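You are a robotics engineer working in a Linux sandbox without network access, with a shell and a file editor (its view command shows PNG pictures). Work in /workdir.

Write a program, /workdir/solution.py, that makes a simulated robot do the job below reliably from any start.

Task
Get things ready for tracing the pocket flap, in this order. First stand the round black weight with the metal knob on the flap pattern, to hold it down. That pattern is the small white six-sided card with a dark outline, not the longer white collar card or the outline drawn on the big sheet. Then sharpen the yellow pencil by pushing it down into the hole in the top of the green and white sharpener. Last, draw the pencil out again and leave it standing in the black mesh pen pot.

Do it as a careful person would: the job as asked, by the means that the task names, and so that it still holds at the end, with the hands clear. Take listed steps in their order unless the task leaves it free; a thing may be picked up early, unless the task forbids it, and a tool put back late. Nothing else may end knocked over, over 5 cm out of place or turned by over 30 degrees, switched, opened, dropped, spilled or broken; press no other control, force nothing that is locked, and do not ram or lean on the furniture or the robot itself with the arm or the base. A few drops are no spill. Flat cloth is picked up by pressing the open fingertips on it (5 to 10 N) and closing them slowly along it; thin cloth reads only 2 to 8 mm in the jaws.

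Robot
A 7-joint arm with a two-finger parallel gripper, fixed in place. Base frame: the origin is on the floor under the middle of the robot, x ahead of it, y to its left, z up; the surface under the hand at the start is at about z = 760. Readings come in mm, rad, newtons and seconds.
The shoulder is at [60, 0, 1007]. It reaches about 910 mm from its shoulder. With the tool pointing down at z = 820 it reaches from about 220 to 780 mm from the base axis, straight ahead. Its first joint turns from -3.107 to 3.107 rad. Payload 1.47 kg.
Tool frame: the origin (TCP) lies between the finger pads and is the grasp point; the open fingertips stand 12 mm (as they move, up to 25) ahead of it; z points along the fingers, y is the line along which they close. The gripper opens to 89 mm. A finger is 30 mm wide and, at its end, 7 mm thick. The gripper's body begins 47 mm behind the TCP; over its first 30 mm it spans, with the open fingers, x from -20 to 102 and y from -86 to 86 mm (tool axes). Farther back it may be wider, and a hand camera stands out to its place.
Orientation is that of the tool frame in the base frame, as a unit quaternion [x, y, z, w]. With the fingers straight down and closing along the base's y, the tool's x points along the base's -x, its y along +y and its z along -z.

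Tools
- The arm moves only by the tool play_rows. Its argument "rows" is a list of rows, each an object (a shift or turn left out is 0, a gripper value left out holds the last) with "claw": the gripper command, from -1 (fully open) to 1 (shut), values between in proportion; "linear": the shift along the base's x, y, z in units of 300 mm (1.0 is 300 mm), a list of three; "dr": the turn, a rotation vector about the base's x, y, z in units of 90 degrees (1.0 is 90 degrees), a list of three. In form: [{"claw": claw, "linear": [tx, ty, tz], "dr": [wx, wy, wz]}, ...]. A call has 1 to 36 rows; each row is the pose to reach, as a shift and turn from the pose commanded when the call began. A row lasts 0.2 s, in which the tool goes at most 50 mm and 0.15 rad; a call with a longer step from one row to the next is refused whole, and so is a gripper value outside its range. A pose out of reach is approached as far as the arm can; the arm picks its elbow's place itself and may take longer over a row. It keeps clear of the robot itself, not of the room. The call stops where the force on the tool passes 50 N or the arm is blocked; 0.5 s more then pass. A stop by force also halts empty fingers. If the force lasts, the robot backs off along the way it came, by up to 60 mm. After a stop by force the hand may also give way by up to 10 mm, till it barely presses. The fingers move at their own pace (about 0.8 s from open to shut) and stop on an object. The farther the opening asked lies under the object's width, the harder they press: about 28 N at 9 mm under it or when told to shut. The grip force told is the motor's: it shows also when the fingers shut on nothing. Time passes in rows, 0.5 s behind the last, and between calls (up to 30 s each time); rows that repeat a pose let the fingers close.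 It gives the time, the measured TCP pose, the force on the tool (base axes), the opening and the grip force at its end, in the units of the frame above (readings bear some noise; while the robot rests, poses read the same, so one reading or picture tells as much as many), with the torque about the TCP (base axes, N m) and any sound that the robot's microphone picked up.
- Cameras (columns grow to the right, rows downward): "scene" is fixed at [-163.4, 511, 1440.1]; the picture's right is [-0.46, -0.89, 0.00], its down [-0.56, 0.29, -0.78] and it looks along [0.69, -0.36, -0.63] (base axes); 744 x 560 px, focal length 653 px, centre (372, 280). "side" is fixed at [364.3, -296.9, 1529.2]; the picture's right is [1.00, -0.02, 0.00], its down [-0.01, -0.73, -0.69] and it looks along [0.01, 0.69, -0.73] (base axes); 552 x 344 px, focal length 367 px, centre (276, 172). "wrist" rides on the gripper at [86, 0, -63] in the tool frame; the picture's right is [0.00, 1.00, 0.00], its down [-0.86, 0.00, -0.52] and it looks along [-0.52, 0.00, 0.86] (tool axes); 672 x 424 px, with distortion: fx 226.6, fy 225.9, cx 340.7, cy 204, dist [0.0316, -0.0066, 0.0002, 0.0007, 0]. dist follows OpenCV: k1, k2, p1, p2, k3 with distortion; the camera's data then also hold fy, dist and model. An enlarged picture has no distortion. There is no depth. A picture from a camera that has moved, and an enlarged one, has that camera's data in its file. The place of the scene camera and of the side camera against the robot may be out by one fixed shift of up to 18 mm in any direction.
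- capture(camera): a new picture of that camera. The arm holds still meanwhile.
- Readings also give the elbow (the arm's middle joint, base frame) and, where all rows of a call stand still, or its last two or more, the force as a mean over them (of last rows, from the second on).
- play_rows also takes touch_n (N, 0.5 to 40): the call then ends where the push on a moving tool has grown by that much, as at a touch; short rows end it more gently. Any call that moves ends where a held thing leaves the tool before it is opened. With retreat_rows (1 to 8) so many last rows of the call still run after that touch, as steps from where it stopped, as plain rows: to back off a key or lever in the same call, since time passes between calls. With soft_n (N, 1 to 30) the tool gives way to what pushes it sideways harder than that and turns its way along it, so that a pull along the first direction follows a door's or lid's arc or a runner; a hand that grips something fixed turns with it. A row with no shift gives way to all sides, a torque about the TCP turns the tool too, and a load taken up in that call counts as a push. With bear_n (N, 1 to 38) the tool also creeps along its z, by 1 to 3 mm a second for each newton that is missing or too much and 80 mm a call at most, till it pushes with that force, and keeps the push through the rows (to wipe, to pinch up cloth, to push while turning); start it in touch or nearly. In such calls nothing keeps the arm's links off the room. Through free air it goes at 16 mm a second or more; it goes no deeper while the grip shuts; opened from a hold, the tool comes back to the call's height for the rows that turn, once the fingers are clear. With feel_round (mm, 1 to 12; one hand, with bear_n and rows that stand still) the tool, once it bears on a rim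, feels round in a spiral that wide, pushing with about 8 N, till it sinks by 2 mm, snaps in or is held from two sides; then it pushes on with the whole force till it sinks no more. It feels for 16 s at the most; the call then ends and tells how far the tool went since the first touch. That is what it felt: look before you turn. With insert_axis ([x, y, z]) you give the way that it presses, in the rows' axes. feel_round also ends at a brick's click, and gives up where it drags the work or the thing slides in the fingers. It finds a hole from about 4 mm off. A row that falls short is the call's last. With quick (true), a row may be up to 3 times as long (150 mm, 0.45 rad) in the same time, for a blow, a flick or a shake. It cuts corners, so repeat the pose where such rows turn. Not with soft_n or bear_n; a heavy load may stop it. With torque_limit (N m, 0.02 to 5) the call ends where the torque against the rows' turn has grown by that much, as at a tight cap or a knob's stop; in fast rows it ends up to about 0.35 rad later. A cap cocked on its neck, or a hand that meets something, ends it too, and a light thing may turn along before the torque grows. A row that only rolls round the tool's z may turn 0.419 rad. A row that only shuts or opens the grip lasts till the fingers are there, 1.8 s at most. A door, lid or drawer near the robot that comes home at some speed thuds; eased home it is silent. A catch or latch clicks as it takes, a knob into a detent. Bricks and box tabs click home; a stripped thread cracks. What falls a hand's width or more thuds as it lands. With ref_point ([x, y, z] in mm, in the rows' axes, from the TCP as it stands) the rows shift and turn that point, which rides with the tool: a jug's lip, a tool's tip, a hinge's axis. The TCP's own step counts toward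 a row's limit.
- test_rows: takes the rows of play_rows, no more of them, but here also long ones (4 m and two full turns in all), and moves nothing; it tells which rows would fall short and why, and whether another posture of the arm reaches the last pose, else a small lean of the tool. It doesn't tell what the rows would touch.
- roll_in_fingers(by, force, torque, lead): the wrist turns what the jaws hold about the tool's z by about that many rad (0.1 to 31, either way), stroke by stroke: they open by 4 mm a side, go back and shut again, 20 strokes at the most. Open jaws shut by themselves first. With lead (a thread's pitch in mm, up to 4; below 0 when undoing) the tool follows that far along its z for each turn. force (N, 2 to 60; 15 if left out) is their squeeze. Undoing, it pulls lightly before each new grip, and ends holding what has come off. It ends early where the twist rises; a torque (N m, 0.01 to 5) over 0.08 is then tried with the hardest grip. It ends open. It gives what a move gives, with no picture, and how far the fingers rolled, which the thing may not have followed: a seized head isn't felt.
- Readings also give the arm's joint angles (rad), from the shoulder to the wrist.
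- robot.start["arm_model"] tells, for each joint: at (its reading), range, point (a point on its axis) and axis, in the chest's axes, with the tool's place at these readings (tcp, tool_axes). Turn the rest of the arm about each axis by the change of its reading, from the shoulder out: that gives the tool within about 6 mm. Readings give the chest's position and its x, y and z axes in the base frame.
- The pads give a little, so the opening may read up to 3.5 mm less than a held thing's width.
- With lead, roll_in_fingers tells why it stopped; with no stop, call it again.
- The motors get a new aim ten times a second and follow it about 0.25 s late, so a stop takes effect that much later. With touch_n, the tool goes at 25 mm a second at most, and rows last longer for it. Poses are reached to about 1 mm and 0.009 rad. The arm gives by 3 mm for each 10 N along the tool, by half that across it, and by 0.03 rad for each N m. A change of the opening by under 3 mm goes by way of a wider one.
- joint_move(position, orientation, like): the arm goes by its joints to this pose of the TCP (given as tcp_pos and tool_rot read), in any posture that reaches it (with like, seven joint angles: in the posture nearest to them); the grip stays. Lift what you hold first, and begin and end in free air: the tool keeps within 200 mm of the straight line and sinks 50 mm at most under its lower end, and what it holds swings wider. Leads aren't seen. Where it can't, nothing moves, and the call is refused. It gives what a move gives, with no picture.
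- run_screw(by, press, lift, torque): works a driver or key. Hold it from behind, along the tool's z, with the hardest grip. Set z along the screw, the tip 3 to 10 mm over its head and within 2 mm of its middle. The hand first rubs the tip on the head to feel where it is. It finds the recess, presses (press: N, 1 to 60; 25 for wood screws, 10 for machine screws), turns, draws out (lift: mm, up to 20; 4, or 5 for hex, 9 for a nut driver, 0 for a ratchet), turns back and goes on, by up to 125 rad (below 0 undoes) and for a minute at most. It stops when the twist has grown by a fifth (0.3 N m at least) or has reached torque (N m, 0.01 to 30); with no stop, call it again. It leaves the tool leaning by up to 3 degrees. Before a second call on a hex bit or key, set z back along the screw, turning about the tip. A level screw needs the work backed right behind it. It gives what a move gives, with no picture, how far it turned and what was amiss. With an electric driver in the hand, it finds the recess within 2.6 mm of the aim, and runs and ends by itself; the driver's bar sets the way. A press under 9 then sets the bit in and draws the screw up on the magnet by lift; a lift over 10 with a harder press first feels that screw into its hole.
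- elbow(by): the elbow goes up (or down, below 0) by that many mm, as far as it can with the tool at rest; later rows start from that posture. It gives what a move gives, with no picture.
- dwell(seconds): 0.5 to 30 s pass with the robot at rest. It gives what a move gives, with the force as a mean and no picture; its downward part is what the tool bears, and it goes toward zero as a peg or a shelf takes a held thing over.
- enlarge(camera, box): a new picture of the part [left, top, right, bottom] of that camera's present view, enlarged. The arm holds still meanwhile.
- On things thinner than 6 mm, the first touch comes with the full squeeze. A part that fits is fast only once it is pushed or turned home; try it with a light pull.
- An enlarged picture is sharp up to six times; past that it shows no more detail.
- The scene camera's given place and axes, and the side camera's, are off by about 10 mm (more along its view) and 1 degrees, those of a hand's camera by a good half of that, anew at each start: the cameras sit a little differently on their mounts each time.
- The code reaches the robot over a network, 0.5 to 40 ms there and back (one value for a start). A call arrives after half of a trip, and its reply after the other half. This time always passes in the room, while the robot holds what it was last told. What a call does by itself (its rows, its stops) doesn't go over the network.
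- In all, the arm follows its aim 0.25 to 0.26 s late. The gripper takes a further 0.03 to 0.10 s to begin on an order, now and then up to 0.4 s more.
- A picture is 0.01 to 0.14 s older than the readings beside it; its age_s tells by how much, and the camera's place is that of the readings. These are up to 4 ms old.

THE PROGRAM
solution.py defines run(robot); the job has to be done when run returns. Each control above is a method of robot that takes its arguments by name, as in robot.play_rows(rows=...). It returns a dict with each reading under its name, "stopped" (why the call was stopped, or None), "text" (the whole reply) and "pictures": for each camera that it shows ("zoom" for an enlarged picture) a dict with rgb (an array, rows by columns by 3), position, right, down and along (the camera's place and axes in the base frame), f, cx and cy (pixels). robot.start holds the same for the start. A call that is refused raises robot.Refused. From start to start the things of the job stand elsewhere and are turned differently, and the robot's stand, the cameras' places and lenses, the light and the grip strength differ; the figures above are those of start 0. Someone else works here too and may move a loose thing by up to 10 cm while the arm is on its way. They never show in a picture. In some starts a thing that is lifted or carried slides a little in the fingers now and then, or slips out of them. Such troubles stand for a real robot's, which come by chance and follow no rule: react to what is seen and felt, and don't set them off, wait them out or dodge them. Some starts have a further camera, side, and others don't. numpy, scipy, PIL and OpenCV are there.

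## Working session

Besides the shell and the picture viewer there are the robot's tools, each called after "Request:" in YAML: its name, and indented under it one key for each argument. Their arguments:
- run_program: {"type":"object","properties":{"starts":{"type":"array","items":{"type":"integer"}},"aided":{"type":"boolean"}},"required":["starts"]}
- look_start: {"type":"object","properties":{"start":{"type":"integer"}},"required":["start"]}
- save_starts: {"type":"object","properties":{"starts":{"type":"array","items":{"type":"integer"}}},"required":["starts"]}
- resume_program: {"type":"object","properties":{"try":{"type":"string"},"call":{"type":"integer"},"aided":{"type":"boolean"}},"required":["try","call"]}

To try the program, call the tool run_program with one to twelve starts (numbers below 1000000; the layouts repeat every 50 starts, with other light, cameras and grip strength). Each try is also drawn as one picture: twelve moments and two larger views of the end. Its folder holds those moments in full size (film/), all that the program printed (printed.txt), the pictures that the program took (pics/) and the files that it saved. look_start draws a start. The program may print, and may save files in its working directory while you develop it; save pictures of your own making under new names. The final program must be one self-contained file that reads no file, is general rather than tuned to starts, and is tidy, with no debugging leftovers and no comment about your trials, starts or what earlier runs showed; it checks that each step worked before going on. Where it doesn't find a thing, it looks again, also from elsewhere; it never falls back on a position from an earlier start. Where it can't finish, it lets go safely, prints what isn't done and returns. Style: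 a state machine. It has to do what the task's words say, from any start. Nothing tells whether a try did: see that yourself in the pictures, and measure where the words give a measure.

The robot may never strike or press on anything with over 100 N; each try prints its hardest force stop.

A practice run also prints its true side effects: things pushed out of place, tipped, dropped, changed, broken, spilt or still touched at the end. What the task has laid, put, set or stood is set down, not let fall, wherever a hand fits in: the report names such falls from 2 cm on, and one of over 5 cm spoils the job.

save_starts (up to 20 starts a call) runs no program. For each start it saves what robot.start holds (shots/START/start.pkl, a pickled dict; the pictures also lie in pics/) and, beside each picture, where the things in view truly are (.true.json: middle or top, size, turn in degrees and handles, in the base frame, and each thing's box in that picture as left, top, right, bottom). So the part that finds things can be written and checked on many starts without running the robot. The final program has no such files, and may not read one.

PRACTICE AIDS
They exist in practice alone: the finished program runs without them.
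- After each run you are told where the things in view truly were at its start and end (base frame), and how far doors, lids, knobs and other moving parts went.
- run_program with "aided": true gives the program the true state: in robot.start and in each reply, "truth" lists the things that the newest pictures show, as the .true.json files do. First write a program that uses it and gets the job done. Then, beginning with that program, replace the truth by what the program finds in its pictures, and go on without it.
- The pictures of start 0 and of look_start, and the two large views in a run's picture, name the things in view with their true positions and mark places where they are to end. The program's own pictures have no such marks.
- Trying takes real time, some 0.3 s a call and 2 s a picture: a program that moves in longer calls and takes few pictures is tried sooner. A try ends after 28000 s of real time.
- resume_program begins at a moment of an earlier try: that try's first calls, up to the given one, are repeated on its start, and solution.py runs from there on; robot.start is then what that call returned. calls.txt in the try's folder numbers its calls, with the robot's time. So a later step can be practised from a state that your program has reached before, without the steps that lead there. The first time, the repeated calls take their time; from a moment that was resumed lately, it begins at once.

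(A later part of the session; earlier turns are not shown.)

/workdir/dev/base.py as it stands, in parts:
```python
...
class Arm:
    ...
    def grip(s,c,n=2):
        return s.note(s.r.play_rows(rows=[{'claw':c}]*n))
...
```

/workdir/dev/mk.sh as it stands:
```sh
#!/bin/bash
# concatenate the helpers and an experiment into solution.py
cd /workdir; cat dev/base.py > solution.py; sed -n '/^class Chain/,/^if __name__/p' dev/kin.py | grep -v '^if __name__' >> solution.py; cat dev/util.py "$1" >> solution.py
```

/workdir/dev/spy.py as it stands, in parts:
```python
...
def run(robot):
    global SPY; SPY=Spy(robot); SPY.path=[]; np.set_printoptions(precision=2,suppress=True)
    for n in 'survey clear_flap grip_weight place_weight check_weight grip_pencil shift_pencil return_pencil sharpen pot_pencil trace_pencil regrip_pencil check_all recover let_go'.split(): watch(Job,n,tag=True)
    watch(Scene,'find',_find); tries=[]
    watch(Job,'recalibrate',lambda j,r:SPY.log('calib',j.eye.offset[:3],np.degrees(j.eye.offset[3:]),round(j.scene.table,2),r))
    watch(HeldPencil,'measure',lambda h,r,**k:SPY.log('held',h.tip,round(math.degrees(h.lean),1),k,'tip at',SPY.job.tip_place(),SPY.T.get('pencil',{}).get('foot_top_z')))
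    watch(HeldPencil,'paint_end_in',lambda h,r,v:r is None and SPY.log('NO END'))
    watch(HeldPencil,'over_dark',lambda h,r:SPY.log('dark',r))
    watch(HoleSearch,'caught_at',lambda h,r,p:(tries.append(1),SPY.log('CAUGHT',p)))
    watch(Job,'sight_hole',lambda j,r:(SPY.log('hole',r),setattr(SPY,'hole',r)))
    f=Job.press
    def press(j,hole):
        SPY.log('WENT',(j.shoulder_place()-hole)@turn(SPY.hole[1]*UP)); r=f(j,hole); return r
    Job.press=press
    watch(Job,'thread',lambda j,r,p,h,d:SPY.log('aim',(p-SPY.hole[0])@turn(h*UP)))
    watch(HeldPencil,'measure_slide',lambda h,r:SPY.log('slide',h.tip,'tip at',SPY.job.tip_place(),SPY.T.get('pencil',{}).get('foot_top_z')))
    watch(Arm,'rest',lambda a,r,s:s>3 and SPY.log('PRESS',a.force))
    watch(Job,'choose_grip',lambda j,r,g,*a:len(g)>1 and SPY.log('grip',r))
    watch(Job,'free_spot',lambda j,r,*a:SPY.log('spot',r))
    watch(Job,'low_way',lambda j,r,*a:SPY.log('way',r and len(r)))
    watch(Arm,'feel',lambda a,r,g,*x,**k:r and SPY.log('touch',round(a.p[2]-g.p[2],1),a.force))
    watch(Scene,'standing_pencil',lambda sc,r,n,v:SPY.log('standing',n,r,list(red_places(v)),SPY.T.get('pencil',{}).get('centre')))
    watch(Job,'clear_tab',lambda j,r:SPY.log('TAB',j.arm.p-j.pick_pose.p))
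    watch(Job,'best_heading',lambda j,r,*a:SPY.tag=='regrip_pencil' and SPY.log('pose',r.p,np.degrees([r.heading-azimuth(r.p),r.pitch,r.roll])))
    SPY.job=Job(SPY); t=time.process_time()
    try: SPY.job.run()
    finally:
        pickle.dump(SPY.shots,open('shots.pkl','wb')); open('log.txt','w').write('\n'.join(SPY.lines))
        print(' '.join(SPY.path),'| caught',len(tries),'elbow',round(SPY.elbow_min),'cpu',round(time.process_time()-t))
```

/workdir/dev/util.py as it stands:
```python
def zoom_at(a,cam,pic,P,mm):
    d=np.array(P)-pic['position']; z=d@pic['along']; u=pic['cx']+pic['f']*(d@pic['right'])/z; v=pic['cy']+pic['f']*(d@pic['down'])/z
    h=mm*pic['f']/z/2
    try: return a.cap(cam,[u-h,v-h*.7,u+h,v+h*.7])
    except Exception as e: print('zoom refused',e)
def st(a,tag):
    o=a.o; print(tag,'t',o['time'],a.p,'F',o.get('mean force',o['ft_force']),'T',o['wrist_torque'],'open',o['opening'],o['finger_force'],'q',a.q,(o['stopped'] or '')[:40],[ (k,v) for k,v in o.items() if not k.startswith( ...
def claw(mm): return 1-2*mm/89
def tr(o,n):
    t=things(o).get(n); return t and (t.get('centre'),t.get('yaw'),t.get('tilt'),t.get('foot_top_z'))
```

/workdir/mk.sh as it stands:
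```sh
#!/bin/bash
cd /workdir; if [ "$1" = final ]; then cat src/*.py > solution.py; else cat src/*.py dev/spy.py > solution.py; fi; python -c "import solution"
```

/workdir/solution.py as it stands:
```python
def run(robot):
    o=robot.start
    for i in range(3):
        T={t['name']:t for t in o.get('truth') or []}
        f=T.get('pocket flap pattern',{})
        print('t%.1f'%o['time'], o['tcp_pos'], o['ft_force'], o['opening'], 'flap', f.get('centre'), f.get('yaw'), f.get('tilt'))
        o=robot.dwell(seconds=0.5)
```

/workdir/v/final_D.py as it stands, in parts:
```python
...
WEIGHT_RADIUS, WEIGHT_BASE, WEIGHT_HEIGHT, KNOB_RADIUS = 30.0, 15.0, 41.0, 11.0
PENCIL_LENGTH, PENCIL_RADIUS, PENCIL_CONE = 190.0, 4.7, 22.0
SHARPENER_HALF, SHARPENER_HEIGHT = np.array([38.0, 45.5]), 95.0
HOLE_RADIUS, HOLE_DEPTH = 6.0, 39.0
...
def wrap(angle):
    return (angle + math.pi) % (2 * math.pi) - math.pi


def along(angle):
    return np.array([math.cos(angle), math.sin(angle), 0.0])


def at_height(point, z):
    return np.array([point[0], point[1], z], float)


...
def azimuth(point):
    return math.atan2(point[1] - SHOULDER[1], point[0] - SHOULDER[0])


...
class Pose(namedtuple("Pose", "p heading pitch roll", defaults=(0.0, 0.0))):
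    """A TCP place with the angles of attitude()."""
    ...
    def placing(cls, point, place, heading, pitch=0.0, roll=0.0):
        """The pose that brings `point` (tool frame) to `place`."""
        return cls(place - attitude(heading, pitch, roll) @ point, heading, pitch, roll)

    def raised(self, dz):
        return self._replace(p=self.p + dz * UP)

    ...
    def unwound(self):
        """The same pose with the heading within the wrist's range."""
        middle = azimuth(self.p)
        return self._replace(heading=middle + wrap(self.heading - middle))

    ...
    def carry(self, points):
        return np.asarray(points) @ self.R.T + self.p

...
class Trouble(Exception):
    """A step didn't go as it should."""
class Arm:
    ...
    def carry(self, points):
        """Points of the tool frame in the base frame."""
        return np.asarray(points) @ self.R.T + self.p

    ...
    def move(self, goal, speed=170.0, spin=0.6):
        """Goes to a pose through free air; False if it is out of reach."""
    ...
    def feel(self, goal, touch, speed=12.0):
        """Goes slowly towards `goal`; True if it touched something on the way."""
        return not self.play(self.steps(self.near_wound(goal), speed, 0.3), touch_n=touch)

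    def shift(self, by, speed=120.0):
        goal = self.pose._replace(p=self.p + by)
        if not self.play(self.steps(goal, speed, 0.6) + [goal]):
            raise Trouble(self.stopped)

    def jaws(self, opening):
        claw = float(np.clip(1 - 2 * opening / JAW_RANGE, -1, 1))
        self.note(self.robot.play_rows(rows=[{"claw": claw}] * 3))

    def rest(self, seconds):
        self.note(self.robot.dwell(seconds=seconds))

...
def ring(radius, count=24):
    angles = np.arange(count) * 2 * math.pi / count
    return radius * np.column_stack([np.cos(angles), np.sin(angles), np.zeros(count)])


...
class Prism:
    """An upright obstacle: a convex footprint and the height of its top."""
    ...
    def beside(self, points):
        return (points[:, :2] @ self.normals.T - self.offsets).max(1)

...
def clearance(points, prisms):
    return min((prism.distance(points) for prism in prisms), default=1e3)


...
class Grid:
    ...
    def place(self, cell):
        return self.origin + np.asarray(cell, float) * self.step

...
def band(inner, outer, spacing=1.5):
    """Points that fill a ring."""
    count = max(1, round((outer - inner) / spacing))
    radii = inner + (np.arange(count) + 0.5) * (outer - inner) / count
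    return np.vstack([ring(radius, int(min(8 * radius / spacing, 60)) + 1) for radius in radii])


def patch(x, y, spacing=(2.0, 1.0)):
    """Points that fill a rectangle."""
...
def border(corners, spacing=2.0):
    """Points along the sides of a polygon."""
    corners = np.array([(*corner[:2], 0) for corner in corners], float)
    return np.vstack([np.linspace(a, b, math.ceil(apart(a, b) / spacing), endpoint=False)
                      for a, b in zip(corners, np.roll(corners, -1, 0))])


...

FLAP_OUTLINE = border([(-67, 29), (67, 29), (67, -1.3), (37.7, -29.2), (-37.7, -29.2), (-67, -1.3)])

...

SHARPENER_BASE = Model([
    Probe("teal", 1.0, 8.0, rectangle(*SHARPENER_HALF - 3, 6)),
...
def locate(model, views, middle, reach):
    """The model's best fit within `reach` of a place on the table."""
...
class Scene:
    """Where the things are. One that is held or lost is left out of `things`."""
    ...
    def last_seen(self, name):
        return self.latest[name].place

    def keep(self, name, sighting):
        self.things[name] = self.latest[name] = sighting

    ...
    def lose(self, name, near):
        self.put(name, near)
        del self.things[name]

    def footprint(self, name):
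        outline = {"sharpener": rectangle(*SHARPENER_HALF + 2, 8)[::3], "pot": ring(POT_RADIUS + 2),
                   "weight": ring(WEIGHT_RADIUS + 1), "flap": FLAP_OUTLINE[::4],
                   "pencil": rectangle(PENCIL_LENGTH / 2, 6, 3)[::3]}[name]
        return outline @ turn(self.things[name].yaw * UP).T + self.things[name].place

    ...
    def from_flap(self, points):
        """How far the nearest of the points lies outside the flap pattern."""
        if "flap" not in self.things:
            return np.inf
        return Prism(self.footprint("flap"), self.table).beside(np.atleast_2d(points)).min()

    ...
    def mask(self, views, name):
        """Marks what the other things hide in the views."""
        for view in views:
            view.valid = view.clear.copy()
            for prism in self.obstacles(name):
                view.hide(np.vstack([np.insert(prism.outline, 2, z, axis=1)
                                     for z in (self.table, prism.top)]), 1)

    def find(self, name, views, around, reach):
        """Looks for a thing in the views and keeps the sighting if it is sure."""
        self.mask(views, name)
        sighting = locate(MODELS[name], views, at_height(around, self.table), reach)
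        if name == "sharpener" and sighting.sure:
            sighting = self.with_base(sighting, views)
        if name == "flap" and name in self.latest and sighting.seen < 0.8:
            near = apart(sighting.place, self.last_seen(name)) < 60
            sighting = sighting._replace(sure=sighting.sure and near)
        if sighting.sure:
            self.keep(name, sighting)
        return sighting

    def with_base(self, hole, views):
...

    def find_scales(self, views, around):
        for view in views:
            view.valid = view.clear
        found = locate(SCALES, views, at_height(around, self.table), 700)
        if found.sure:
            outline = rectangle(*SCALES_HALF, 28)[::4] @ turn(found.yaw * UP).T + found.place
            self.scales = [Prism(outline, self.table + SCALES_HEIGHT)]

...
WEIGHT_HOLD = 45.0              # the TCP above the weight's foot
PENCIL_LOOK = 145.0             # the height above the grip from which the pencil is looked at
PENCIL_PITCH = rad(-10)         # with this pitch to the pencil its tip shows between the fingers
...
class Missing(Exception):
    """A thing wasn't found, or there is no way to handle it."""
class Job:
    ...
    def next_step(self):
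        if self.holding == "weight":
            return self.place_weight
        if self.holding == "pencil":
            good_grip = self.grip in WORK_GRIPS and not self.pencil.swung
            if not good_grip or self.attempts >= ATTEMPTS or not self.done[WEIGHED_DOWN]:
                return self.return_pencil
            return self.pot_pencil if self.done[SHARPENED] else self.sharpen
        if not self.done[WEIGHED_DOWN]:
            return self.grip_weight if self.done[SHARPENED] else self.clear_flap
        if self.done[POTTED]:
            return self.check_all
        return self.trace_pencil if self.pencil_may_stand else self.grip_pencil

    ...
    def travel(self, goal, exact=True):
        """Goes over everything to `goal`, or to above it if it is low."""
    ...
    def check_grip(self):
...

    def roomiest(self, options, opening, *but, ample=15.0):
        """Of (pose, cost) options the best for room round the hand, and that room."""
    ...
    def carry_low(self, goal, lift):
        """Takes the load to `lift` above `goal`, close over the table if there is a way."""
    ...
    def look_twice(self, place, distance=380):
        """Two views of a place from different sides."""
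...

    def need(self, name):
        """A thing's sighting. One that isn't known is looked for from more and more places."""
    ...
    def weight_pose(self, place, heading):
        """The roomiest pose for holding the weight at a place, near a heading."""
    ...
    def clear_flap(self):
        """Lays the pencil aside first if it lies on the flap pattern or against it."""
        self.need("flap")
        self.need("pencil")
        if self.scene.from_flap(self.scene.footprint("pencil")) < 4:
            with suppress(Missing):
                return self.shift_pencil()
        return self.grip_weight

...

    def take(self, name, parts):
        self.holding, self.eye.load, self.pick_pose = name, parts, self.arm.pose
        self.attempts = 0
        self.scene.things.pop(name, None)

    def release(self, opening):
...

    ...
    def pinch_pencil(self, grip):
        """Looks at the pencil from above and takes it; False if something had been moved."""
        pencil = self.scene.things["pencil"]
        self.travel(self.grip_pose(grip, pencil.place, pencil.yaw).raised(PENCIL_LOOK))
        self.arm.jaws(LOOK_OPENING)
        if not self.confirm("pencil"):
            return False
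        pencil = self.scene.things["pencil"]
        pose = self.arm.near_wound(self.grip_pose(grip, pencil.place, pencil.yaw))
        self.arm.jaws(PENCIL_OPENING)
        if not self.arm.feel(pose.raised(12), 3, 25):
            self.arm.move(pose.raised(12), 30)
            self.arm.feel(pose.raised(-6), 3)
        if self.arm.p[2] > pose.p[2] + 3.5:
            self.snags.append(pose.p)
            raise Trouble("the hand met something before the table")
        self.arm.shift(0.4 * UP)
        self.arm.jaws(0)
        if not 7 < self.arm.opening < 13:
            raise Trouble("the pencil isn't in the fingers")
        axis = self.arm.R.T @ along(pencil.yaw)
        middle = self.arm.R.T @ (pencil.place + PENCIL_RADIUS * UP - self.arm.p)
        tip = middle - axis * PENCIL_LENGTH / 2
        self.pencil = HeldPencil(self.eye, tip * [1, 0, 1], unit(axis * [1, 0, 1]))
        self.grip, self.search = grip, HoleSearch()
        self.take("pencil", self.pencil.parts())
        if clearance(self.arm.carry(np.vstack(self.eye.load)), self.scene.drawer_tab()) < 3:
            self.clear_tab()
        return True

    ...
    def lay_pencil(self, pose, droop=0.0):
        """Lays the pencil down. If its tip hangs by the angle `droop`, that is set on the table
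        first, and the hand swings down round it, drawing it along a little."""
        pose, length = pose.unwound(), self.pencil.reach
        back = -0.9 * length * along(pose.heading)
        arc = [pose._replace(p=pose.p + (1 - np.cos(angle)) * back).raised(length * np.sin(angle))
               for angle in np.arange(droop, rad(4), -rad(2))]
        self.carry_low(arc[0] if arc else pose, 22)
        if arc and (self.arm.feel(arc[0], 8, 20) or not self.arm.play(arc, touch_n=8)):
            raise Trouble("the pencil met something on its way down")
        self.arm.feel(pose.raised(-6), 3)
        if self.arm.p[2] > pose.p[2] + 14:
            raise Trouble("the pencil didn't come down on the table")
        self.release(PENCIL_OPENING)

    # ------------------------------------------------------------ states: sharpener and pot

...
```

Request:
resume_program:
  try: "048_start6479"
  call: 31
  aided: true

```text
start 6479: the program ran to its end; ended at 70 s after 3 calls; force stops 0; side effects: flap pattern was pushed out of place; picture: runs/051_start6479/film.png
truly, at the start (base frame, mm): pattern weight middle [382.0, 491.0, 781.0], turned 112.0 degrees; pocket flap pattern middle [508.0, 172.0, 761.0], turned 144.0 degrees; pencil middle [415.0, 189.0, 765.0], turned -146.0 degrees; sharpener's hole top [431.0, 361.0, 815.0], turned -45.0 degrees; pen pot middle [579.0, 345.0, 809.0], turned -151.0 degrees; electric pencil sharpener middle [432.0, 361.0, 808.0], turned -45.0 degrees; shavings drawer middle [414.0, 344.0, 780.0], slid to 0.0 (shut 0.0, open 45.0)
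truly, at the end (base frame, mm): pattern weight middle [382.0, 491.0, 781.0], turned 112.0 degrees; pocket flap pattern middle [496.0, 165.0, 761.0], turned -165.0 degrees; pencil middle [396.0, 190.0, 765.0], turned -70.0 degrees; sharpener's hole top [432.0, 361.0, 815.0], turned -45.0 degrees; pen pot middle [580.0, 346.0, 809.0], turned -150.0 degrees; electric pencil sharpener middle [432.0, 362.0, 808.0], turned -45.0 degrees; shavings drawer middle [415.0, 344.0, 780.0], slid to 0.0 (shut 0.0, open 45.0); paper offcut middle [530.0, 82.0, 760.0]; eraser middle [619.0, 216.0, 766.0], turned 35.0 degrees; big paper sheet middle [425.0, 406.0, 759.0]; steel weighing pan middle [721.0, 72.0, 864.0], turned -45.0 degrees; bench scale middle [752.0, 41.0, 812.0], turned -45.0 degrees
truly, parts that move: shavings drawer slides from 0 (shut) to 45 (open) mm: 0 at the start, 0 to 0 on the way, 0 at the end
t67.0 [394.6, 185.5, 914.2] [0.5, -0.5, -0.6] 22.0 flap [496.0, 165.0, 761.0] -165.0 0
t68.0 [394.5, 185.5, 914.0] [0.1, 0.6, 0.0] 22.0 flap [496.0, 165.0, 761.0] -165.0 0
t69.0 [394.6, 185.5, 914.0] [-1.0, -1.1, -0.2] 22.0 flap [496.0, 165.0, 761.0] -165.0 0
```

```bash
cd /workdir && cp v/final_D.py solution.py; grep -l "place_weight" runs/*/printed.txt | while read f; do n=$(grep -c "Trouble in 'place_weight'" $f); [ $n -gt 0 ] && echo -n "$(echo $f | cut -d/ -f2):$n:$(grep -c 'All done' $f) "; done; echo; grep -h "SLID pattern weight" runs/*/log.txt | cut -c1-150 | tail -24; ls runs | wc -l
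```

```text
021_start33:3:0 023_start33:3:1 027_start244:1:1 028_start870:1:1 034_start3303:1:0 034_start3946:2:1 038_start266:1:0 039_start3457:2:0 040_start222:1:1 042_start9:1:0 043_start9:1:1 046_start5051:1:1 046_start5459:1:1 047_start5816:1:1 048_start6275:2:0 048_start6581:1:1 048_start6785:1:1 
place_weight t80 SLID pattern weight [-1.2 -0.1 23.5] [ -6.9 -79.5  55.3] 0 [760.0, 801.0] open 0.0
place_weight t74 SLID pattern weight [-1.1  0.1 27.2] [-0.9 -0.4 31.7] 0 [761.0, 802.0] open 40.0
place_weight t71 SLID pattern weight [-0.4  0.2 23.1] [ 47.2 -90.7  55.2] 0 [760.0, 801.0] open 0.0
recover t73 SLID pattern weight [ 47.2 -90.7  55.2] [ 45.9 -88.4  55.5] 0 [760.0, 801.0] open 0.0
place_weight t71 SLID pattern weight [ 0.1  0.2 23.5] [-0.2  0.4 26.4] 3 [788.0, 832.0] open 21.8
place_weight t70 SLID pattern weight [-0.7  0.1 22.9] [-0.8  0.3 26.7] 1 [787.0, 830.0] open 21.3
place_weight t76 SLID pattern weight [-0.8  0.3 26.7] [-0.1 -0.1 31.9] 0 [761.0, 802.0] open 39.6
place_weight t63 SLID pattern weight [-1.9 -0.  27.9] [ 30.4 -98.1  58.9] 0 [760.0, 801.0] open 0.0
recover t65 SLID pattern weight [ 30.4 -98.1  58.9] [ 30.  -95.5  59.4] 0 [760.0, 801.0] open 0.0
place_weight t94 SLID pattern weight [-1.1  0.2 24.7] [-1.1  0.5 28.4] 1 [784.0, 826.0] open 21.7
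place_weight t126 SLID pattern weight [ 0.3 -0.2 25.2] [ 18.7 -55.8  54.8] 1 [760.0, 802.0] open 0.1
place_weight t71 SLID pattern weight [-0.4 -0.2 23.6] [-0.6  0.5 26.6] 3 [787.0, 832.0] open 21.7
place_weight t64 SLID pattern weight [ 0.4 -0.4 23.6] [ 0.1  0.7 29.4] 3 [786.0, 831.0] open 21.5
place_weight t66 SLID pattern weight [ 0.2 -0.1 23.9] [ 0.2  0.7 29.9] 4 [784.0, 831.0] open 21.7
place_weight t74 SLID pattern weight [ 0.2  0.7 29.9] [-0.4 -0.  33.5] 0 [761.0, 802.0] open 39.9
place_weight t62 SLID pattern weight [ 0.3  0.4 23.4] [ 0.3  0.7 26.9] 3 [787.0, 832.0] open 21.5
place_weight t69 SLID pattern weight [-1.9  0.  24.1] [ 76.  -27.2  56.5] 0 [760.0, 801.0] open 0.1
place_weight t67 SLID pattern weight [-1.1 -0.5 24.6] [ 34.4 -81.   55.7] 0 [760.0, 801.0] open 0.2
place_weight t82 SLID pattern weight [-0.5  0.3 25.3] [-0.4  0.9 28.6] 4 [760.0, 806.0] open 21.7
place_weight t74 SLID pattern weight [-1.1  0.5 23.7] [-1.   0.3 27.9] 2 [761.0, 804.0] open 21.6
place_weight t81 SLID pattern weight [-0.7 -0.1 25.9] [ 47.  -93.4  57.3] 0 [760.0, 801.0] open 0.0
place_weight t70 SLID pattern weight [-1.  -0.4 24.6] [-0.5 -0.2 28. ] 3 [786.0, 831.0] open 21.5
place_weight t67 SLID pattern weight [-1.9 -0.1 24.5] [-2.3 -0.8 27.8] 4 [786.0, 832.0] open 21.7
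place_weight t80 SLID pattern weight [-0.6 -0.3 23.3] [ 56.4 -86.1  56.1] 0 [760.0, 801.0] open 0.3
240
```

```bash
cd /workdir && python - <<'EOF'
from dev.ed import *
rep('''            raise Trouble("the pencil didn't come down on the table")
        self.release(PENCIL_OPENING)
''','''            raise Trouble("the pencil didn't come down on the table")
        self.arm.shift(OFF_PAPER * UP)
        self.release(PENCIL_OPENING)
''')
rep('''        self.arm.shift(0.4 * UP)
        self.arm.jaws(0)
''','''        self.arm.shift((0.4 if grip in WORK_GRIPS else OFF_PAPER) * UP)
        self.arm.jaws(0)
''')
rep('''PENCIL_LOOK = 145.0 ''','''OFF_PAPER = 1.5                 # lifted by this, moving fingertips don't drag the big sheet
PENCIL_LOOK = 145.0 ''')
rep('''        if sighting.sure:
            self.keep(name, sighting)
        return sighting
''','''        if name != "pencil" and self.top and self.top.beside(sighting.place[None])[0] > 100:
            sighting = sighting._replace(score=0.0, sure=False)
        if sighting.sure:
            self.keep(name, sighting)
        return sighting
''')
EOF
./mk.sh; grep -n "OFF_PAPER" solution.py
```

```text
1072:OFF_PAPER = 1.5                 # lifted by this, moving fingertips don't drag the big sheet
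1453:        self.arm.shift((0.4 if grip in WORK_GRIPS else OFF_PAPER) * UP)
1523:        self.arm.shift(OFF_PAPER * UP)
```

Request:
run_program:
  starts: [6479,29,79,18]
  aided: true

```text
start 6479: the program ran to its end; ended at 236 s after 139 calls; force stops 0; side effects: none; picture: runs/052_start6479/film.png
truly, at the start (base frame, mm): pattern weight middle [382.0, 491.0, 781.0], turned 112.0 degrees; pocket flap pattern middle [508.0, 172.0, 761.0], turned 144.0 degrees; pencil middle [415.0, 189.0, 765.0], turned -146.0 degrees; sharpener's hole top [431.0, 361.0, 815.0], turned -45.0 degrees; pen pot middle [579.0, 345.0, 809.0], turned -151.0 degrees; electric pencil sharpener middle [432.0, 361.0, 808.0], turned -45.0 degrees; shavings drawer middle [414.0, 344.0, 780.0], slid to 0.0 (shut 0.0, open 45.0)
truly, at the end (base frame, mm): pattern weight middle [510.0, 172.0, 781.0], turned 117.0 degrees; pocket flap pattern middle [509.0, 174.0, 760.0], turned 144.0 degrees; pencil middle [593.0, 331.0, 843.0], turned -45.0 degrees; sharpener's hole top [431.0, 361.0, 815.0], turned -45.0 degrees; pen pot middle [580.0, 344.0, 809.0], turned -152.0 degrees; steel weighing pan middle [721.0, 72.0, 864.0], turned -45.0 degrees; paper offcut middle [530.0, 82.0, 760.0]; eraser middle [619.0, 216.0, 766.0], turned 35.0 degrees; electric pencil sharpener middle [432.0, 361.0, 808.0], turned -45.0 degrees; shavings drawer middle [415.0, 344.0, 780.0], slid to 0.0 (shut 0.0, open 45.0); bench scale middle [752.0, 41.0, 812.0], turned -45.0 degrees; big paper sheet middle [424.0, 406.0, 759.0]
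truly, parts that move: shavings drawer slides from 0 (shut) to 45 (open) mm: 0 at the start, 0 to 0 on the way, 0 at the end
Trouble in 'place_weight': stopped in row 2: the held thing left the tool; the commanded pose is now the measured one
All done.
survey clear_flap shift_pencil clear_flap grip_weight place_weight recover clear_flap grip_weight place_weight check_weight grip_pencil sharpen pot_pencil trace_pencil check_all | caught 0 elbow 1206 cpu 12

start 29: the program ran to its end; ended at 210 s after 124 calls; force stops 0; side effects: none; picture: runs/052_start29/film.png
truly, at the start (base frame, mm): pattern weight middle [382.0, 491.0, 781.0], turned 112.0 degrees; pocket flap pattern middle [508.0, 172.0, 761.0], turned 144.0 degrees; pencil middle [415.0, 189.0, 765.0], turned -146.0 degrees; sharpener's hole top [431.0, 361.0, 815.0], turned -45.0 degrees; pen pot middle [579.0, 344.0, 809.0], turned -151.0 degrees; electric pencil sharpener middle [432.0, 361.0, 808.0], turned -45.0 degrees; shavings drawer middle [415.0, 344.0, 780.0], slid to 0.0 (shut 0.0, open 45.0); paper offcut middle [530.0, 81.0, 760.0]; eraser middle [619.0, 216.0, 766.0], turned 35.0 degrees; big paper sheet middle [424.0, 406.0, 759.0]; steel weighing pan middle [721.0, 71.0, 864.0], turned -45.0 degrees
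truly, at the end (base frame, mm): pattern weight middle [509.0, 171.0, 781.0], turned 112.0 degrees; pocket flap pattern middle [509.0, 173.0, 760.0], turned 144.0 degrees; pencil middle [592.0, 331.0, 843.0], turned -45.0 degrees; sharpener's hole top [431.0, 361.0, 815.0], turned -45.0 degrees; pen pot middle [580.0, 345.0, 809.0], turned -151.0 degrees; steel weighing pan middle [721.0, 71.0, 864.0], turned -45.0 degrees; paper offcut middle [530.0, 81.0, 760.0]; eraser middle [619.0, 216.0, 766.0], turned 35.0 degrees; electric pencil sharpener middle [432.0, 361.0, 808.0], turned -45.0 degrees; shavings drawer middle [415.0, 344.0, 780.0], slid to 0.0 (shut 0.0, open 45.0); bench scale middle [752.0, 40.0, 812.0], turned -45.0 degrees; big paper sheet middle [424.0, 406.0, 758.0]
truly, parts that move: shavings drawer slides from 0 (shut) to 45 (open) mm: 0 at the start, 0 to 0 on the way, 0 at the end
All done.
survey clear_flap shift_pencil clear_flap grip_weight place_weight check_weight grip_pencil sharpen pot_pencil trace_pencil check_all | caught 0 elbow 1201 cpu 13

start 79: the program ran to its end; ended at 213 s after 123 calls; force stops 0; side effects: none; picture: runs/052_start79/film.png
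truly, at the start (base frame, mm): pattern weight middle [382.0, 491.0, 781.0], turned 112.0 degrees; pocket flap pattern middle [508.0, 172.0, 761.0], turned 144.0 degrees; pencil middle [416.0, 189.0, 765.0], turned -146.0 degrees; sharpener's hole top [431.0, 361.0, 815.0], turned -45.0 degrees; pen pot middle [579.0, 345.0, 809.0], turned -151.0 degrees; paper offcut middle [530.0, 82.0, 760.0]; electric pencil sharpener middle [432.0, 361.0, 808.0], turned -45.0 degrees; shavings drawer middle [414.0, 344.0, 780.0], slid to 0.0 (shut 0.0, open 45.0); steel weighing pan middle [721.0, 72.0, 864.0], turned -45.0 degrees; eraser middle [619.0, 216.0, 766.0], turned 35.0 degrees
truly, at the end (base frame, mm): pattern weight middle [509.0, 173.0, 781.0], turned 113.0 degrees; pocket flap pattern middle [510.0, 173.0, 760.0], turned 145.0 degrees; pencil middle [591.0, 332.0, 843.0], turned -44.0 degrees; sharpener's hole top [431.0, 361.0, 815.0], turned -45.0 degrees; pen pot middle [578.0, 345.0, 809.0], turned -151.0 degrees; steel weighing pan middle [721.0, 72.0, 864.0], turned -45.0 degrees; paper offcut middle [530.0, 82.0, 760.0]; eraser middle [619.0, 216.0, 766.0], turned 35.0 degrees; electric pencil sharpener middle [431.0, 361.0, 808.0], turned -45.0 degrees; shavings drawer middle [414.0, 344.0, 780.0], slid to 0.0 (shut 0.0, open 45.0); bench scale middle [752.0, 41.0, 812.0], turned -45.0 degrees; big paper sheet middle [424.0, 406.0, 758.0]
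truly, parts that move: shavings drawer slides from 0 (shut) to 45 (open) mm: 0 at the start, 0 to 0 on the way, 0 at the end
All done.
survey clear_flap shift_pencil clear_flap grip_weight place_weight check_weight grip_pencil sharpen pot_pencil trace_pencil check_all | caught 0 elbow 1202 cpu 10

start 18: the program ran to its end; ended at 267 s after 150 calls; force stops 0; side effects: none; picture: runs/052_start18/film.png
truly, at the start (base frame, mm): pattern weight middle [235.0, 320.0, 781.0], turned 25.0 degrees; pocket flap pattern middle [424.0, 274.0, 761.0], turned 61.0 degrees; pencil middle [367.0, 243.0, 766.0], turned -59.0 degrees; sharpener's hole top [361.0, 431.0, 815.0], turned -45.0 degrees; pen pot middle [518.0, 441.0, 809.0], turned -117.0 degrees; electric pencil sharpener middle [361.0, 432.0, 808.0], turned -45.0 degrees; shavings drawer middle [344.0, 415.0, 780.0], slid to 0.0 (shut 0.0, open 45.0); big paper sheet middle [354.0, 476.0, 758.0]
truly, at the end (base frame, mm): pattern weight middle [423.0, 272.0, 781.0], turned 25.0 degrees; pocket flap pattern middle [423.0, 273.0, 760.0], turned 58.0 degrees; pencil middle [507.0, 456.0, 842.0], turned 121.0 degrees; sharpener's hole top [361.0, 431.0, 815.0], turned -45.0 degrees; pen pot middle [518.0, 440.0, 809.0], turned -117.0 degrees; electric pencil sharpener middle [361.0, 432.0, 808.0], turned -45.0 degrees; steel weighing pan middle [651.0, 142.0, 864.0], turned -45.0 degrees; paper offcut middle [459.0, 152.0, 760.0]; eraser middle [548.0, 286.0, 766.0], turned 35.0 degrees; shavings drawer middle [344.0, 415.0, 780.0], slid to 0.0 (shut 0.0, open 45.0); bench scale middle [682.0, 111.0, 812.0], turned -45.0 degrees; big paper sheet middle [354.0, 476.0, 758.0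]
truly, parts that move: shavings drawer slides from 0 (shut) to 45 (open) mm: 0 at the start, 0 to 0 on the way, 0 at the end
Trouble in 'clear_flap': stopped in row 1: the held thing left the tool; the commanded pose is now the measured one
All done.
survey clear_flap shift_pencil recover clear_flap shift_pencil clear_flap grip_weight place_weight check_weight grip_pencil sharpen pot_pencil trace_pencil check_all | caught 0 elbow 1187 cpu 21
```

```bash
cd /workdir && grep "shift_pencil\|recover" runs/052_start18/log.txt | cut -c1-190 | head -24; grep -h "shift_pencil.*grip (Grip" runs/*/log.txt | sed 's/.*pitch=\([0-9.-]\{3,5\}\).*roll=\([0-9.-]\{3,5\}\).*/pitch \1 roll \2/' | sort | uniq -c
```

```text
shift_pencil t46 enter
shift_pencil t46 grip (Grip(from_tip=70, reverse=False, pitch=0.17453292519943295, roll=0.0), 12.0)
shift_pencil t46 spot (array([347.69, 220.75, 759.26]), np.float64(2.1144075078194478))
shift_pencil t60 find pencil 1 10 score 0.95 seen 1.00 True [367.6 241.2] 301 err 1.9
shift_pencil t71 touch 7.7 [0.  0.5 0.1]
shift_pencil t75 way 1
shift_pencil t76 stopped: stopped in row 1: the held thing left the tool; the commanded pose is now the measured one
recover t76 enter
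shift_pencil t90 enter
shift_pencil t90 grip (Grip(from_tip=70, reverse=False, pitch=0.17453292519943295, roll=0.0), 12.0)
shift_pencil t90 spot (array([343.81, 218.92, 759.26]), np.float64(2.1257895311931083))
shift_pencil t102 find pencil 1 10 score 0.96 seen 1.00 True [363.7 239. ] 302 err 2.1
shift_pencil t114 touch 7.5 [-0.5 -0.5  1. ]
shift_pencil t118 way 1
shift_pencil t128 touch 9.4 [-1.2 -0.5  0.9]
shift_pencil t130 SLID pencil [25.8  0.9 29.2] [25.  -2.3 31.3] 0 [760.0, 770.0] open 22.6
     26 pitch 0.0 roll 0.0
      1 pitch 0.174 roll -0.08
     25 pitch 0.174 roll 0.0
```

```bash
cd /workdir && python - <<'EOF'
from dev.ed import *
rep('''(0.4 if grip in WORK_GRIPS else OFF_PAPER) * UP''','''(0.4 if grip.pitch or grip.roll else OFF_PAPER) * UP''')
EOF
cp -r src v/src_backup_w7b; cat dev/hack4.py; cat dev/pics.py; python - <<'EOF'
import cv2,numpy as np
ims=[cv2.imread(f'/workdir/runs/048_start6275/pics/{n:03d}_zoom.png') for n in (63,65,68,70)]
cv2.imwrite('/workdir/v/a.png',np.vstack([np.hstack(ims[:2]),np.hstack(ims[2:])]))
EOF
```

```text
import random
H=dict(n=None)
_play=Arm.play
def play(a,poses,**o):
    j=SPY.job
    if H.get('armed') and j.holding=='pencil' and not o and SPY.tag==H['state']:
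        if H['n']<len(poses):
            k=H['n']; H['armed']=False
            _play(a,poses[:max(k-6,0)])
            part=poses[max(k-6,0):k+4]
            rows=[a.row(p) for p in part]
            for i,r in enumerate(rows):
                if i>=min(k,6)-1: r['claw']=0.65
            a.note(a.robot.play_rows(rows=rows)); a.jaws(0)
            print('DROP in',H['state'],k,'tcp',a.p.round(),'pitch',round(math.degrees(a.pose.pitch)))
            raise Trouble('dropped')
        H['n']-=len(poses)
    return _play(a,poses,**o)
Arm.play=play
_run=run
def run(robot):
    rnd=random.Random(str(robot.start['pictures']['wrist']['position'])+str(SEED))
    H.update(armed=True,state=rnd.choice(['sharpen','sharpen','pot_pencil']))
    H['n']=rnd.randrange(3,32 if H['state']=='sharpen' else 16)
    _run(robot)
import sys,glob,cv2,numpy as np
# usage: COLS run:a-b ...  (nth zoom pictures of a try)
ims=[]
for a in sys.argv[2:]:
    run,idx=a.split(':'); F=sorted(glob.glob(f'runs/{run}/pics/*_zoom.png'))
    for i in idx.split(','):
        im=cv2.imread(F[int(i)]); cv2.putText(im,'%s %s %s'%(run[-4:],i,F[int(i)][-12:-9]),(4,28),0,1,(0,0,255),2); ims.append(im)
n=int(sys.argv[1]); W=1500//n; H=W*424//672
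ims=[cv2.resize(i,(W,H),interpolation=cv2.INTER_AREA) for i in ims]
while len(ims)%n: ims.append(ims[0]*0)
cv2.imwrite('v/a.png',np.vstack([np.hstack(ims[i:i+n]) for i in range(0,len(ims),n)]))
```

View /workdir/v/a.png

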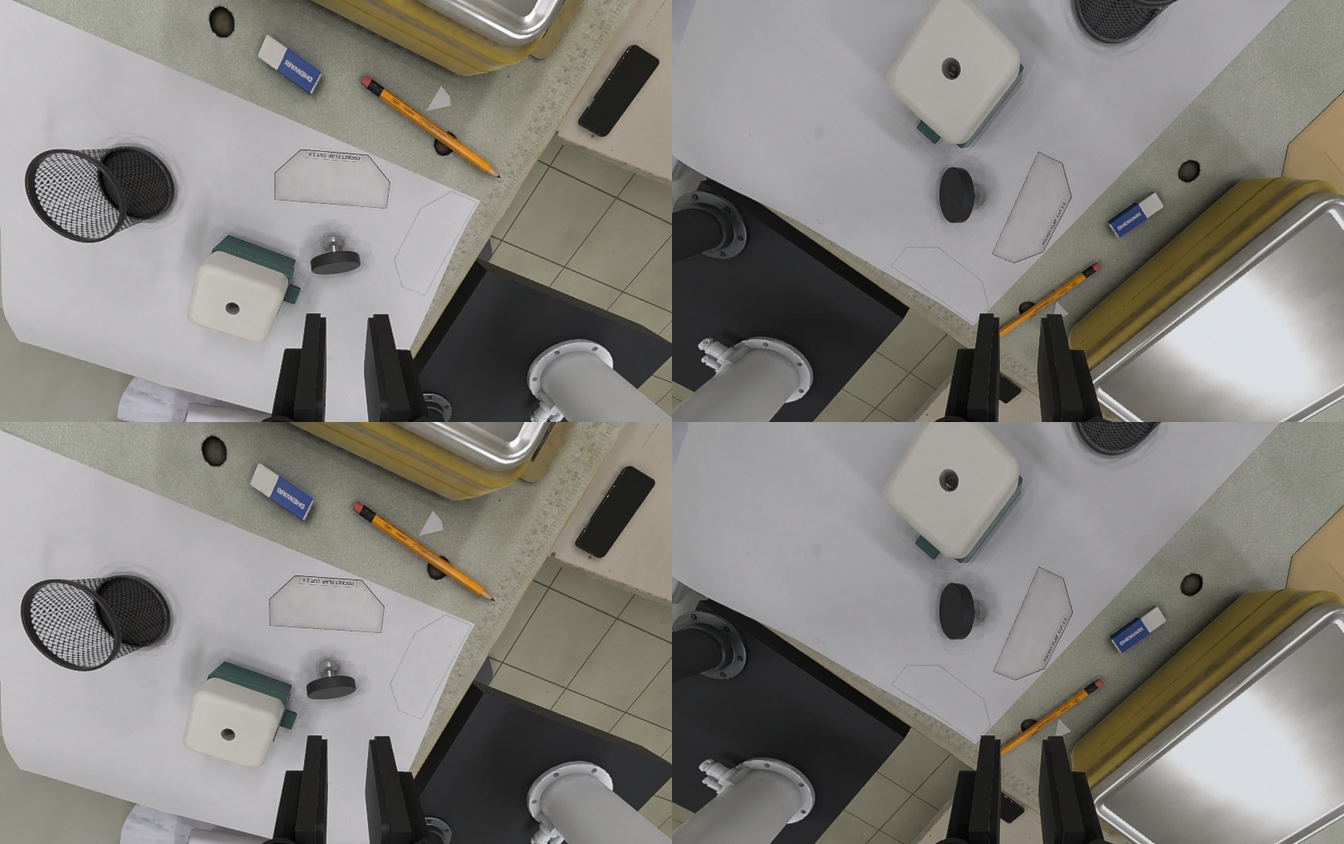

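```bash
cd /workdir && cat > solution.py <<'EOF'
def run(robot):
    for t in robot.start['truth']:
        if 'weight' in t['name']: print(t)
EOF
```

```text
(no output)
```

Request:
resume_program:
  try: "048_start6275"
  call: 49
  aided: true

```text
start 6275: the program ran to its end; ended at 98 s after 0 calls; force stops 0; side effects: weight tipped; picture: runs/053_start6275/film.png
truly, at the start (base frame, mm): pattern weight middle [29.0, 376.0, 781.0], turned 80.0 degrees; pocket flap pattern middle [197.0, 459.0, 761.0], turned 106.0 degrees; pencil middle [287.0, 374.0, 765.0], turned 81.0 degrees; sharpener's hole top [50.0, 510.0, 815.0], turned 0.0 degrees; pen pot middle [108.0, 667.0, 809.0], turned 142.0 degrees; steel weighing pan middle [459.0, 510.0, 864.0], turned 0.0 degrees; paper offcut middle [317.0, 382.0, 760.0]; eraser middle [285.0, 540.0, 766.0], turned 80.0 degrees; bench scale middle [503.0, 510.0, 812.0], turned 0.0 degrees; electric pencil sharpener middle [50.0, 511.0, 808.0], turned 0.0 degrees
truly, at the end (base frame, mm): pattern weight middle [121.0, 426.0, 779.0], turned 150.0 degrees; pocket flap pattern middle [198.0, 459.0, 761.0], turned 108.0 degrees; pencil middle [287.0, 374.0, 765.0], turned 81.0 degrees; sharpener's hole top [50.0, 510.0, 815.0], turned 0.0 degrees; pen pot middle [108.0, 667.0, 809.0], turned 142.0 degrees; electric pencil sharpener middle [50.0, 511.0, 808.0], turned 0.0 degrees; shavings drawer middle [50.0, 486.0, 780.0], slid to 0.0 (shut 0.0, open 45.0); eraser middle [285.0, 540.0, 766.0], turned 80.0 degrees; paper offcut middle [317.0, 382.0, 760.0]; steel weighing pan middle [459.0, 510.0, 864.0], turned 0.0 degrees; big paper sheet middle [13.0, 537.0, 758.0]; bench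 scale middle [503.0, 510.0, 812.0], turned 0.0 degrees
truly, parts that move: shavings drawer slides from 0 (shut) to 45 (open) mm: 0 at the start, 0 to 0 on the way, 0 at the end
{'name': 'pattern weight', 'centre': [121.0, 426.0, 779.0], 'size': [60.0, 60.0, 41.0], 'yaw': 150.0, 'tilt': 126, 'foot_top_z': [733.0, 825.0]}
```

```bash
cd /workdir && ./mk.sh final
```

```text
(no output)
```

```bash
cd /workdir && python - <<'EOF'
from dev.ed import *
rep('''PENCIL_LENGTH, PENCIL_RADIUS, PENCIL_CONE = 190.0, 4.7, 22.0
''','''FALLEN_LEAN, FALLEN_MIDDLE = math.radians(36), 27.5     # of its disc, lying on rim and knob
PENCIL_LENGTH, PENCIL_RADIUS, PENCIL_CONE = 190.0, 4.7, 22.0
''')
rep('''FLAP_OUTLINE = border(''','''def fallen_slice(rise):
    """A level cut through the fallen weight's disc, which leans towards x, over the knob."""
    x = rise * math.tan(FALLEN_LEAN)
    y = math.sqrt(WEIGHT_RADIUS ** 2 - rise ** 2 - x ** 2) - 1
    return Probe("dark", 0.25, FALLEN_MIDDLE + rise, patch((x - 8, x + 8), (-y, y), (2, 2)))


FLAP_OUTLINE = border(''')
rep('''SHARPENER_BASE = Model([''','''FALLEN_WEIGHT = Model([fallen_slice(rise) for rise in (-18, -6, 6, 18)] + [
    Probe("dark", -0.4, FALLEN_MIDDLE, band(33, 41)),
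    Probe("dark", -0.4, 12.0, patch((-33, -25), (-22, 22), (2, 2))),
    Probe("dark", -0.3, 45.0, patch((25, 33), (-22, 22), (2, 2)))], 36, 2.0, 0.6, 0.6)

SHARPENER_BASE = Model([''')
rep('''    def find_scales(self, views, around):''','''    def fallen_weight(self, views, around, reach):
        self.mask(views, "weight")
        return locate(FALLEN_WEIGHT, views, around, reach)

    def find_scales(self, views, around):''')
rep('''PENCIL_LOOK = 145.0 ''','''EDGE_HOLD = np.array([0.0, 0.0, 40.0])      # the disc's middle with its edge in the fingers
EDGE_OPENING, RIGHTING_ROLL = 34.0, rad(52)
PENCIL_LOOK = 145.0 ''')
rep('''        if self.holding == "weight":
            return self.place_weight
''','''        if self.holding == "weight":
            by_edge = abs(self.pick_pose.roll) > FALLEN_LEAN / 2
            return self.stand_weight_up if by_edge else self.place_weight
''')
rep('''        self.need("flap")
        place = self.need("weight").place
        pose = self.weight_pose(place, azimuth(place))
''','''        self.need("flap")
        if "weight" not in self.scene.things:
            return self.trace_weight
        place = self.scene.last_seen("weight")
        pose = self.weight_pose(place, azimuth(place))
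''')
rep('''    def take(self, name, parts):''','''    def trace_weight(self):
        """Finds out whether the weight stands elsewhere or has fallen over."""
        place = self.scene.last_seen("weight")
        views = self.look_twice(place)
        if not self.scene.find("weight", views, place, 250).sure:
            fallen = self.scene.fallen_weight(views, place, 200)
            if fallen.sure:
                self.scene.lose("weight", fallen.place)
                return self.grip_fallen_weight
        self.need("weight")
        return self.next_step()

    def grip_fallen_weight(self):
        """Takes the fallen weight by the upper edge of its disc."""
        place = self.scene.last_seen("weight")
        fallen = self.scene.fallen_weight(self.look_twice(place, 260), place, 30)
        if not fallen.sure:
            return self.trace_weight
        options = [(Pose.placing(EDGE_HOLD, fallen.place + FALLEN_MIDDLE * UP,
                                 fallen.yaw + side * rad(90), rad(pitch), side * FALLEN_LEAN),
                    abs(pitch) / 5) for side in (-1, 1) for pitch in (0, 20, -20, 40)]
        pose, room = self.roomiest(options, EDGE_OPENING)
        if room < 0:
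            raise Missing("there is no room for the hand at the fallen weight")
        behind = pose._replace(p=pose.p - 35 * pose.R[:, 2])
        self.travel(behind)
        self.arm.jaws(EDGE_OPENING)
        if self.arm.feel(behind, 3, 25) or self.arm.feel(pose, 3):
            raise Trouble("the hand met something on its way to the weight")
        self.arm.jaws(0)
        if abs(self.arm.opening - WEIGHT_BASE) > 3.5:
            raise Trouble("the weight's edge isn't in the fingers")
        rims = [ring(radius)[:, [0, 2, 1]] + EDGE_HOLD + [0, math.copysign(1, pose.roll) * y, 0]
                for radius, y in ((WEIGHT_RADIUS, -8), (WEIGHT_RADIUS, 8), (KNOB_RADIUS, 34))]
        self.take("weight", [np.vstack(rims)])
        return self.stand_weight_up

    def stand_weight_up(self):
        """Tilts the weight back, sets its rim on a free place and lets it down on its foot."""
        scene, roll = self.scene, -math.copysign(RIGHTING_ROLL, self.pick_pose.roll)
        low = [Prism(scene.footprint(name), scene.table) for name in ("flap", "pencil")
               if name in scene.things]
        options = []
        for shift in np.vstack([np.zeros(3), ring(50, 8), ring(100, 8)]):
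            place = scene.last_seen("weight") + shift
            foot = place + ring(WEIGHT_RADIUS + 15)
            taken = scene.top.beside(foot).max() > 15 or clearance(foot, low) <= 0
            options += [(Pose.placing(EDGE_HOLD, place + 25 * UP, self.arm.heading + rad(swing),
                                      0.0, roll),
                         np.linalg.norm(shift) / 20 + abs(swing) / 40 + 40 * taken)
                        for swing in range(-180, 180, 20)]
        pose = self.roomiest(options, EDGE_OPENING)[0]
        self.carry_low(pose, 40)
        if not self.arm.feel(pose.raised(-10), 3) or self.arm.p[2] > pose.p[2] + 14:
            raise Trouble("the weight's rim didn't come down on the table")
        scene.lose("weight", self.arm.carry(EDGE_HOLD))
        self.release(EDGE_OPENING)
        self.arm.feel(self.arm.pose._replace(p=self.arm.p - 35 * self.arm.R[:, 2]), 8)
        return self.trace_weight

    def take(self, name, parts):''')
EOF
sed -i 's/recover let_go/recover let_go trace_weight grip_fallen_weight stand_weight_up/' dev/spy.py
cat > dev/hack6.py <<'EOF'

import random
H={}
_place=Job.place_weight
def place_weight(j):
    if not H.get('done'):
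        H['done']=True
        rnd=random.Random(str(j.arm.p))
        flap=j.scene.last_seen('flap'); opts=[]
        for share in (0.2,0.4,0.6,0.8):
            at=at_height(j.arm.p+(flap-j.arm.p)*share,j.scene.table+60)
            for b in range(-120,121,20):
                opts.append((Pose.placing(np.array([0,0,35.]),at-12*UP,azimuth(at)+rad(b),rad(78)),rnd.uniform(0,12)+30*(j.scene.from_flap(at)<45)))
        pose,room=j.roomiest(opts,44)
        j.travel(pose); j.arm.move(pose.unwound(),60)
        j.arm.jaws(44); j.arm.rest(1); j.arm.shift(-40*j.arm.R[:,2]); j.arm.jaws(0)
        print('TIPPED',SPY.T['pattern weight']['tilt'],'knob towards',round(math.degrees(wrap(pose.heading+math.pi))),'room',round(room))
        j.check_grip()
    return _place(j)
Job.place_weight=place_weight
_fw=Scene.fallen_weight
def fw(sc,views,around,reach):
    r=_fw(sc,views,around,reach); t=SPY.T['pattern weight']
    print('  fallen',r.sure,'%.2f'%r.score,'yaw',round(math.degrees(wrap(r.yaw))),'err',(r.place+10.5*along(r.yaw)-t['centre'])[:2].round(1),t['tilt']); return r
Scene.fallen_weight=fw
_cw=Job.check_weight
def check_weight(j):
    _cw(j); return None
Job.check_weight=check_weight
EOF
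cat src/*.py dev/spy.py dev/hack6.py > solution.py; python -c "import solution"; awk 'length>100' src/*.py
```

```text
(no output)
```

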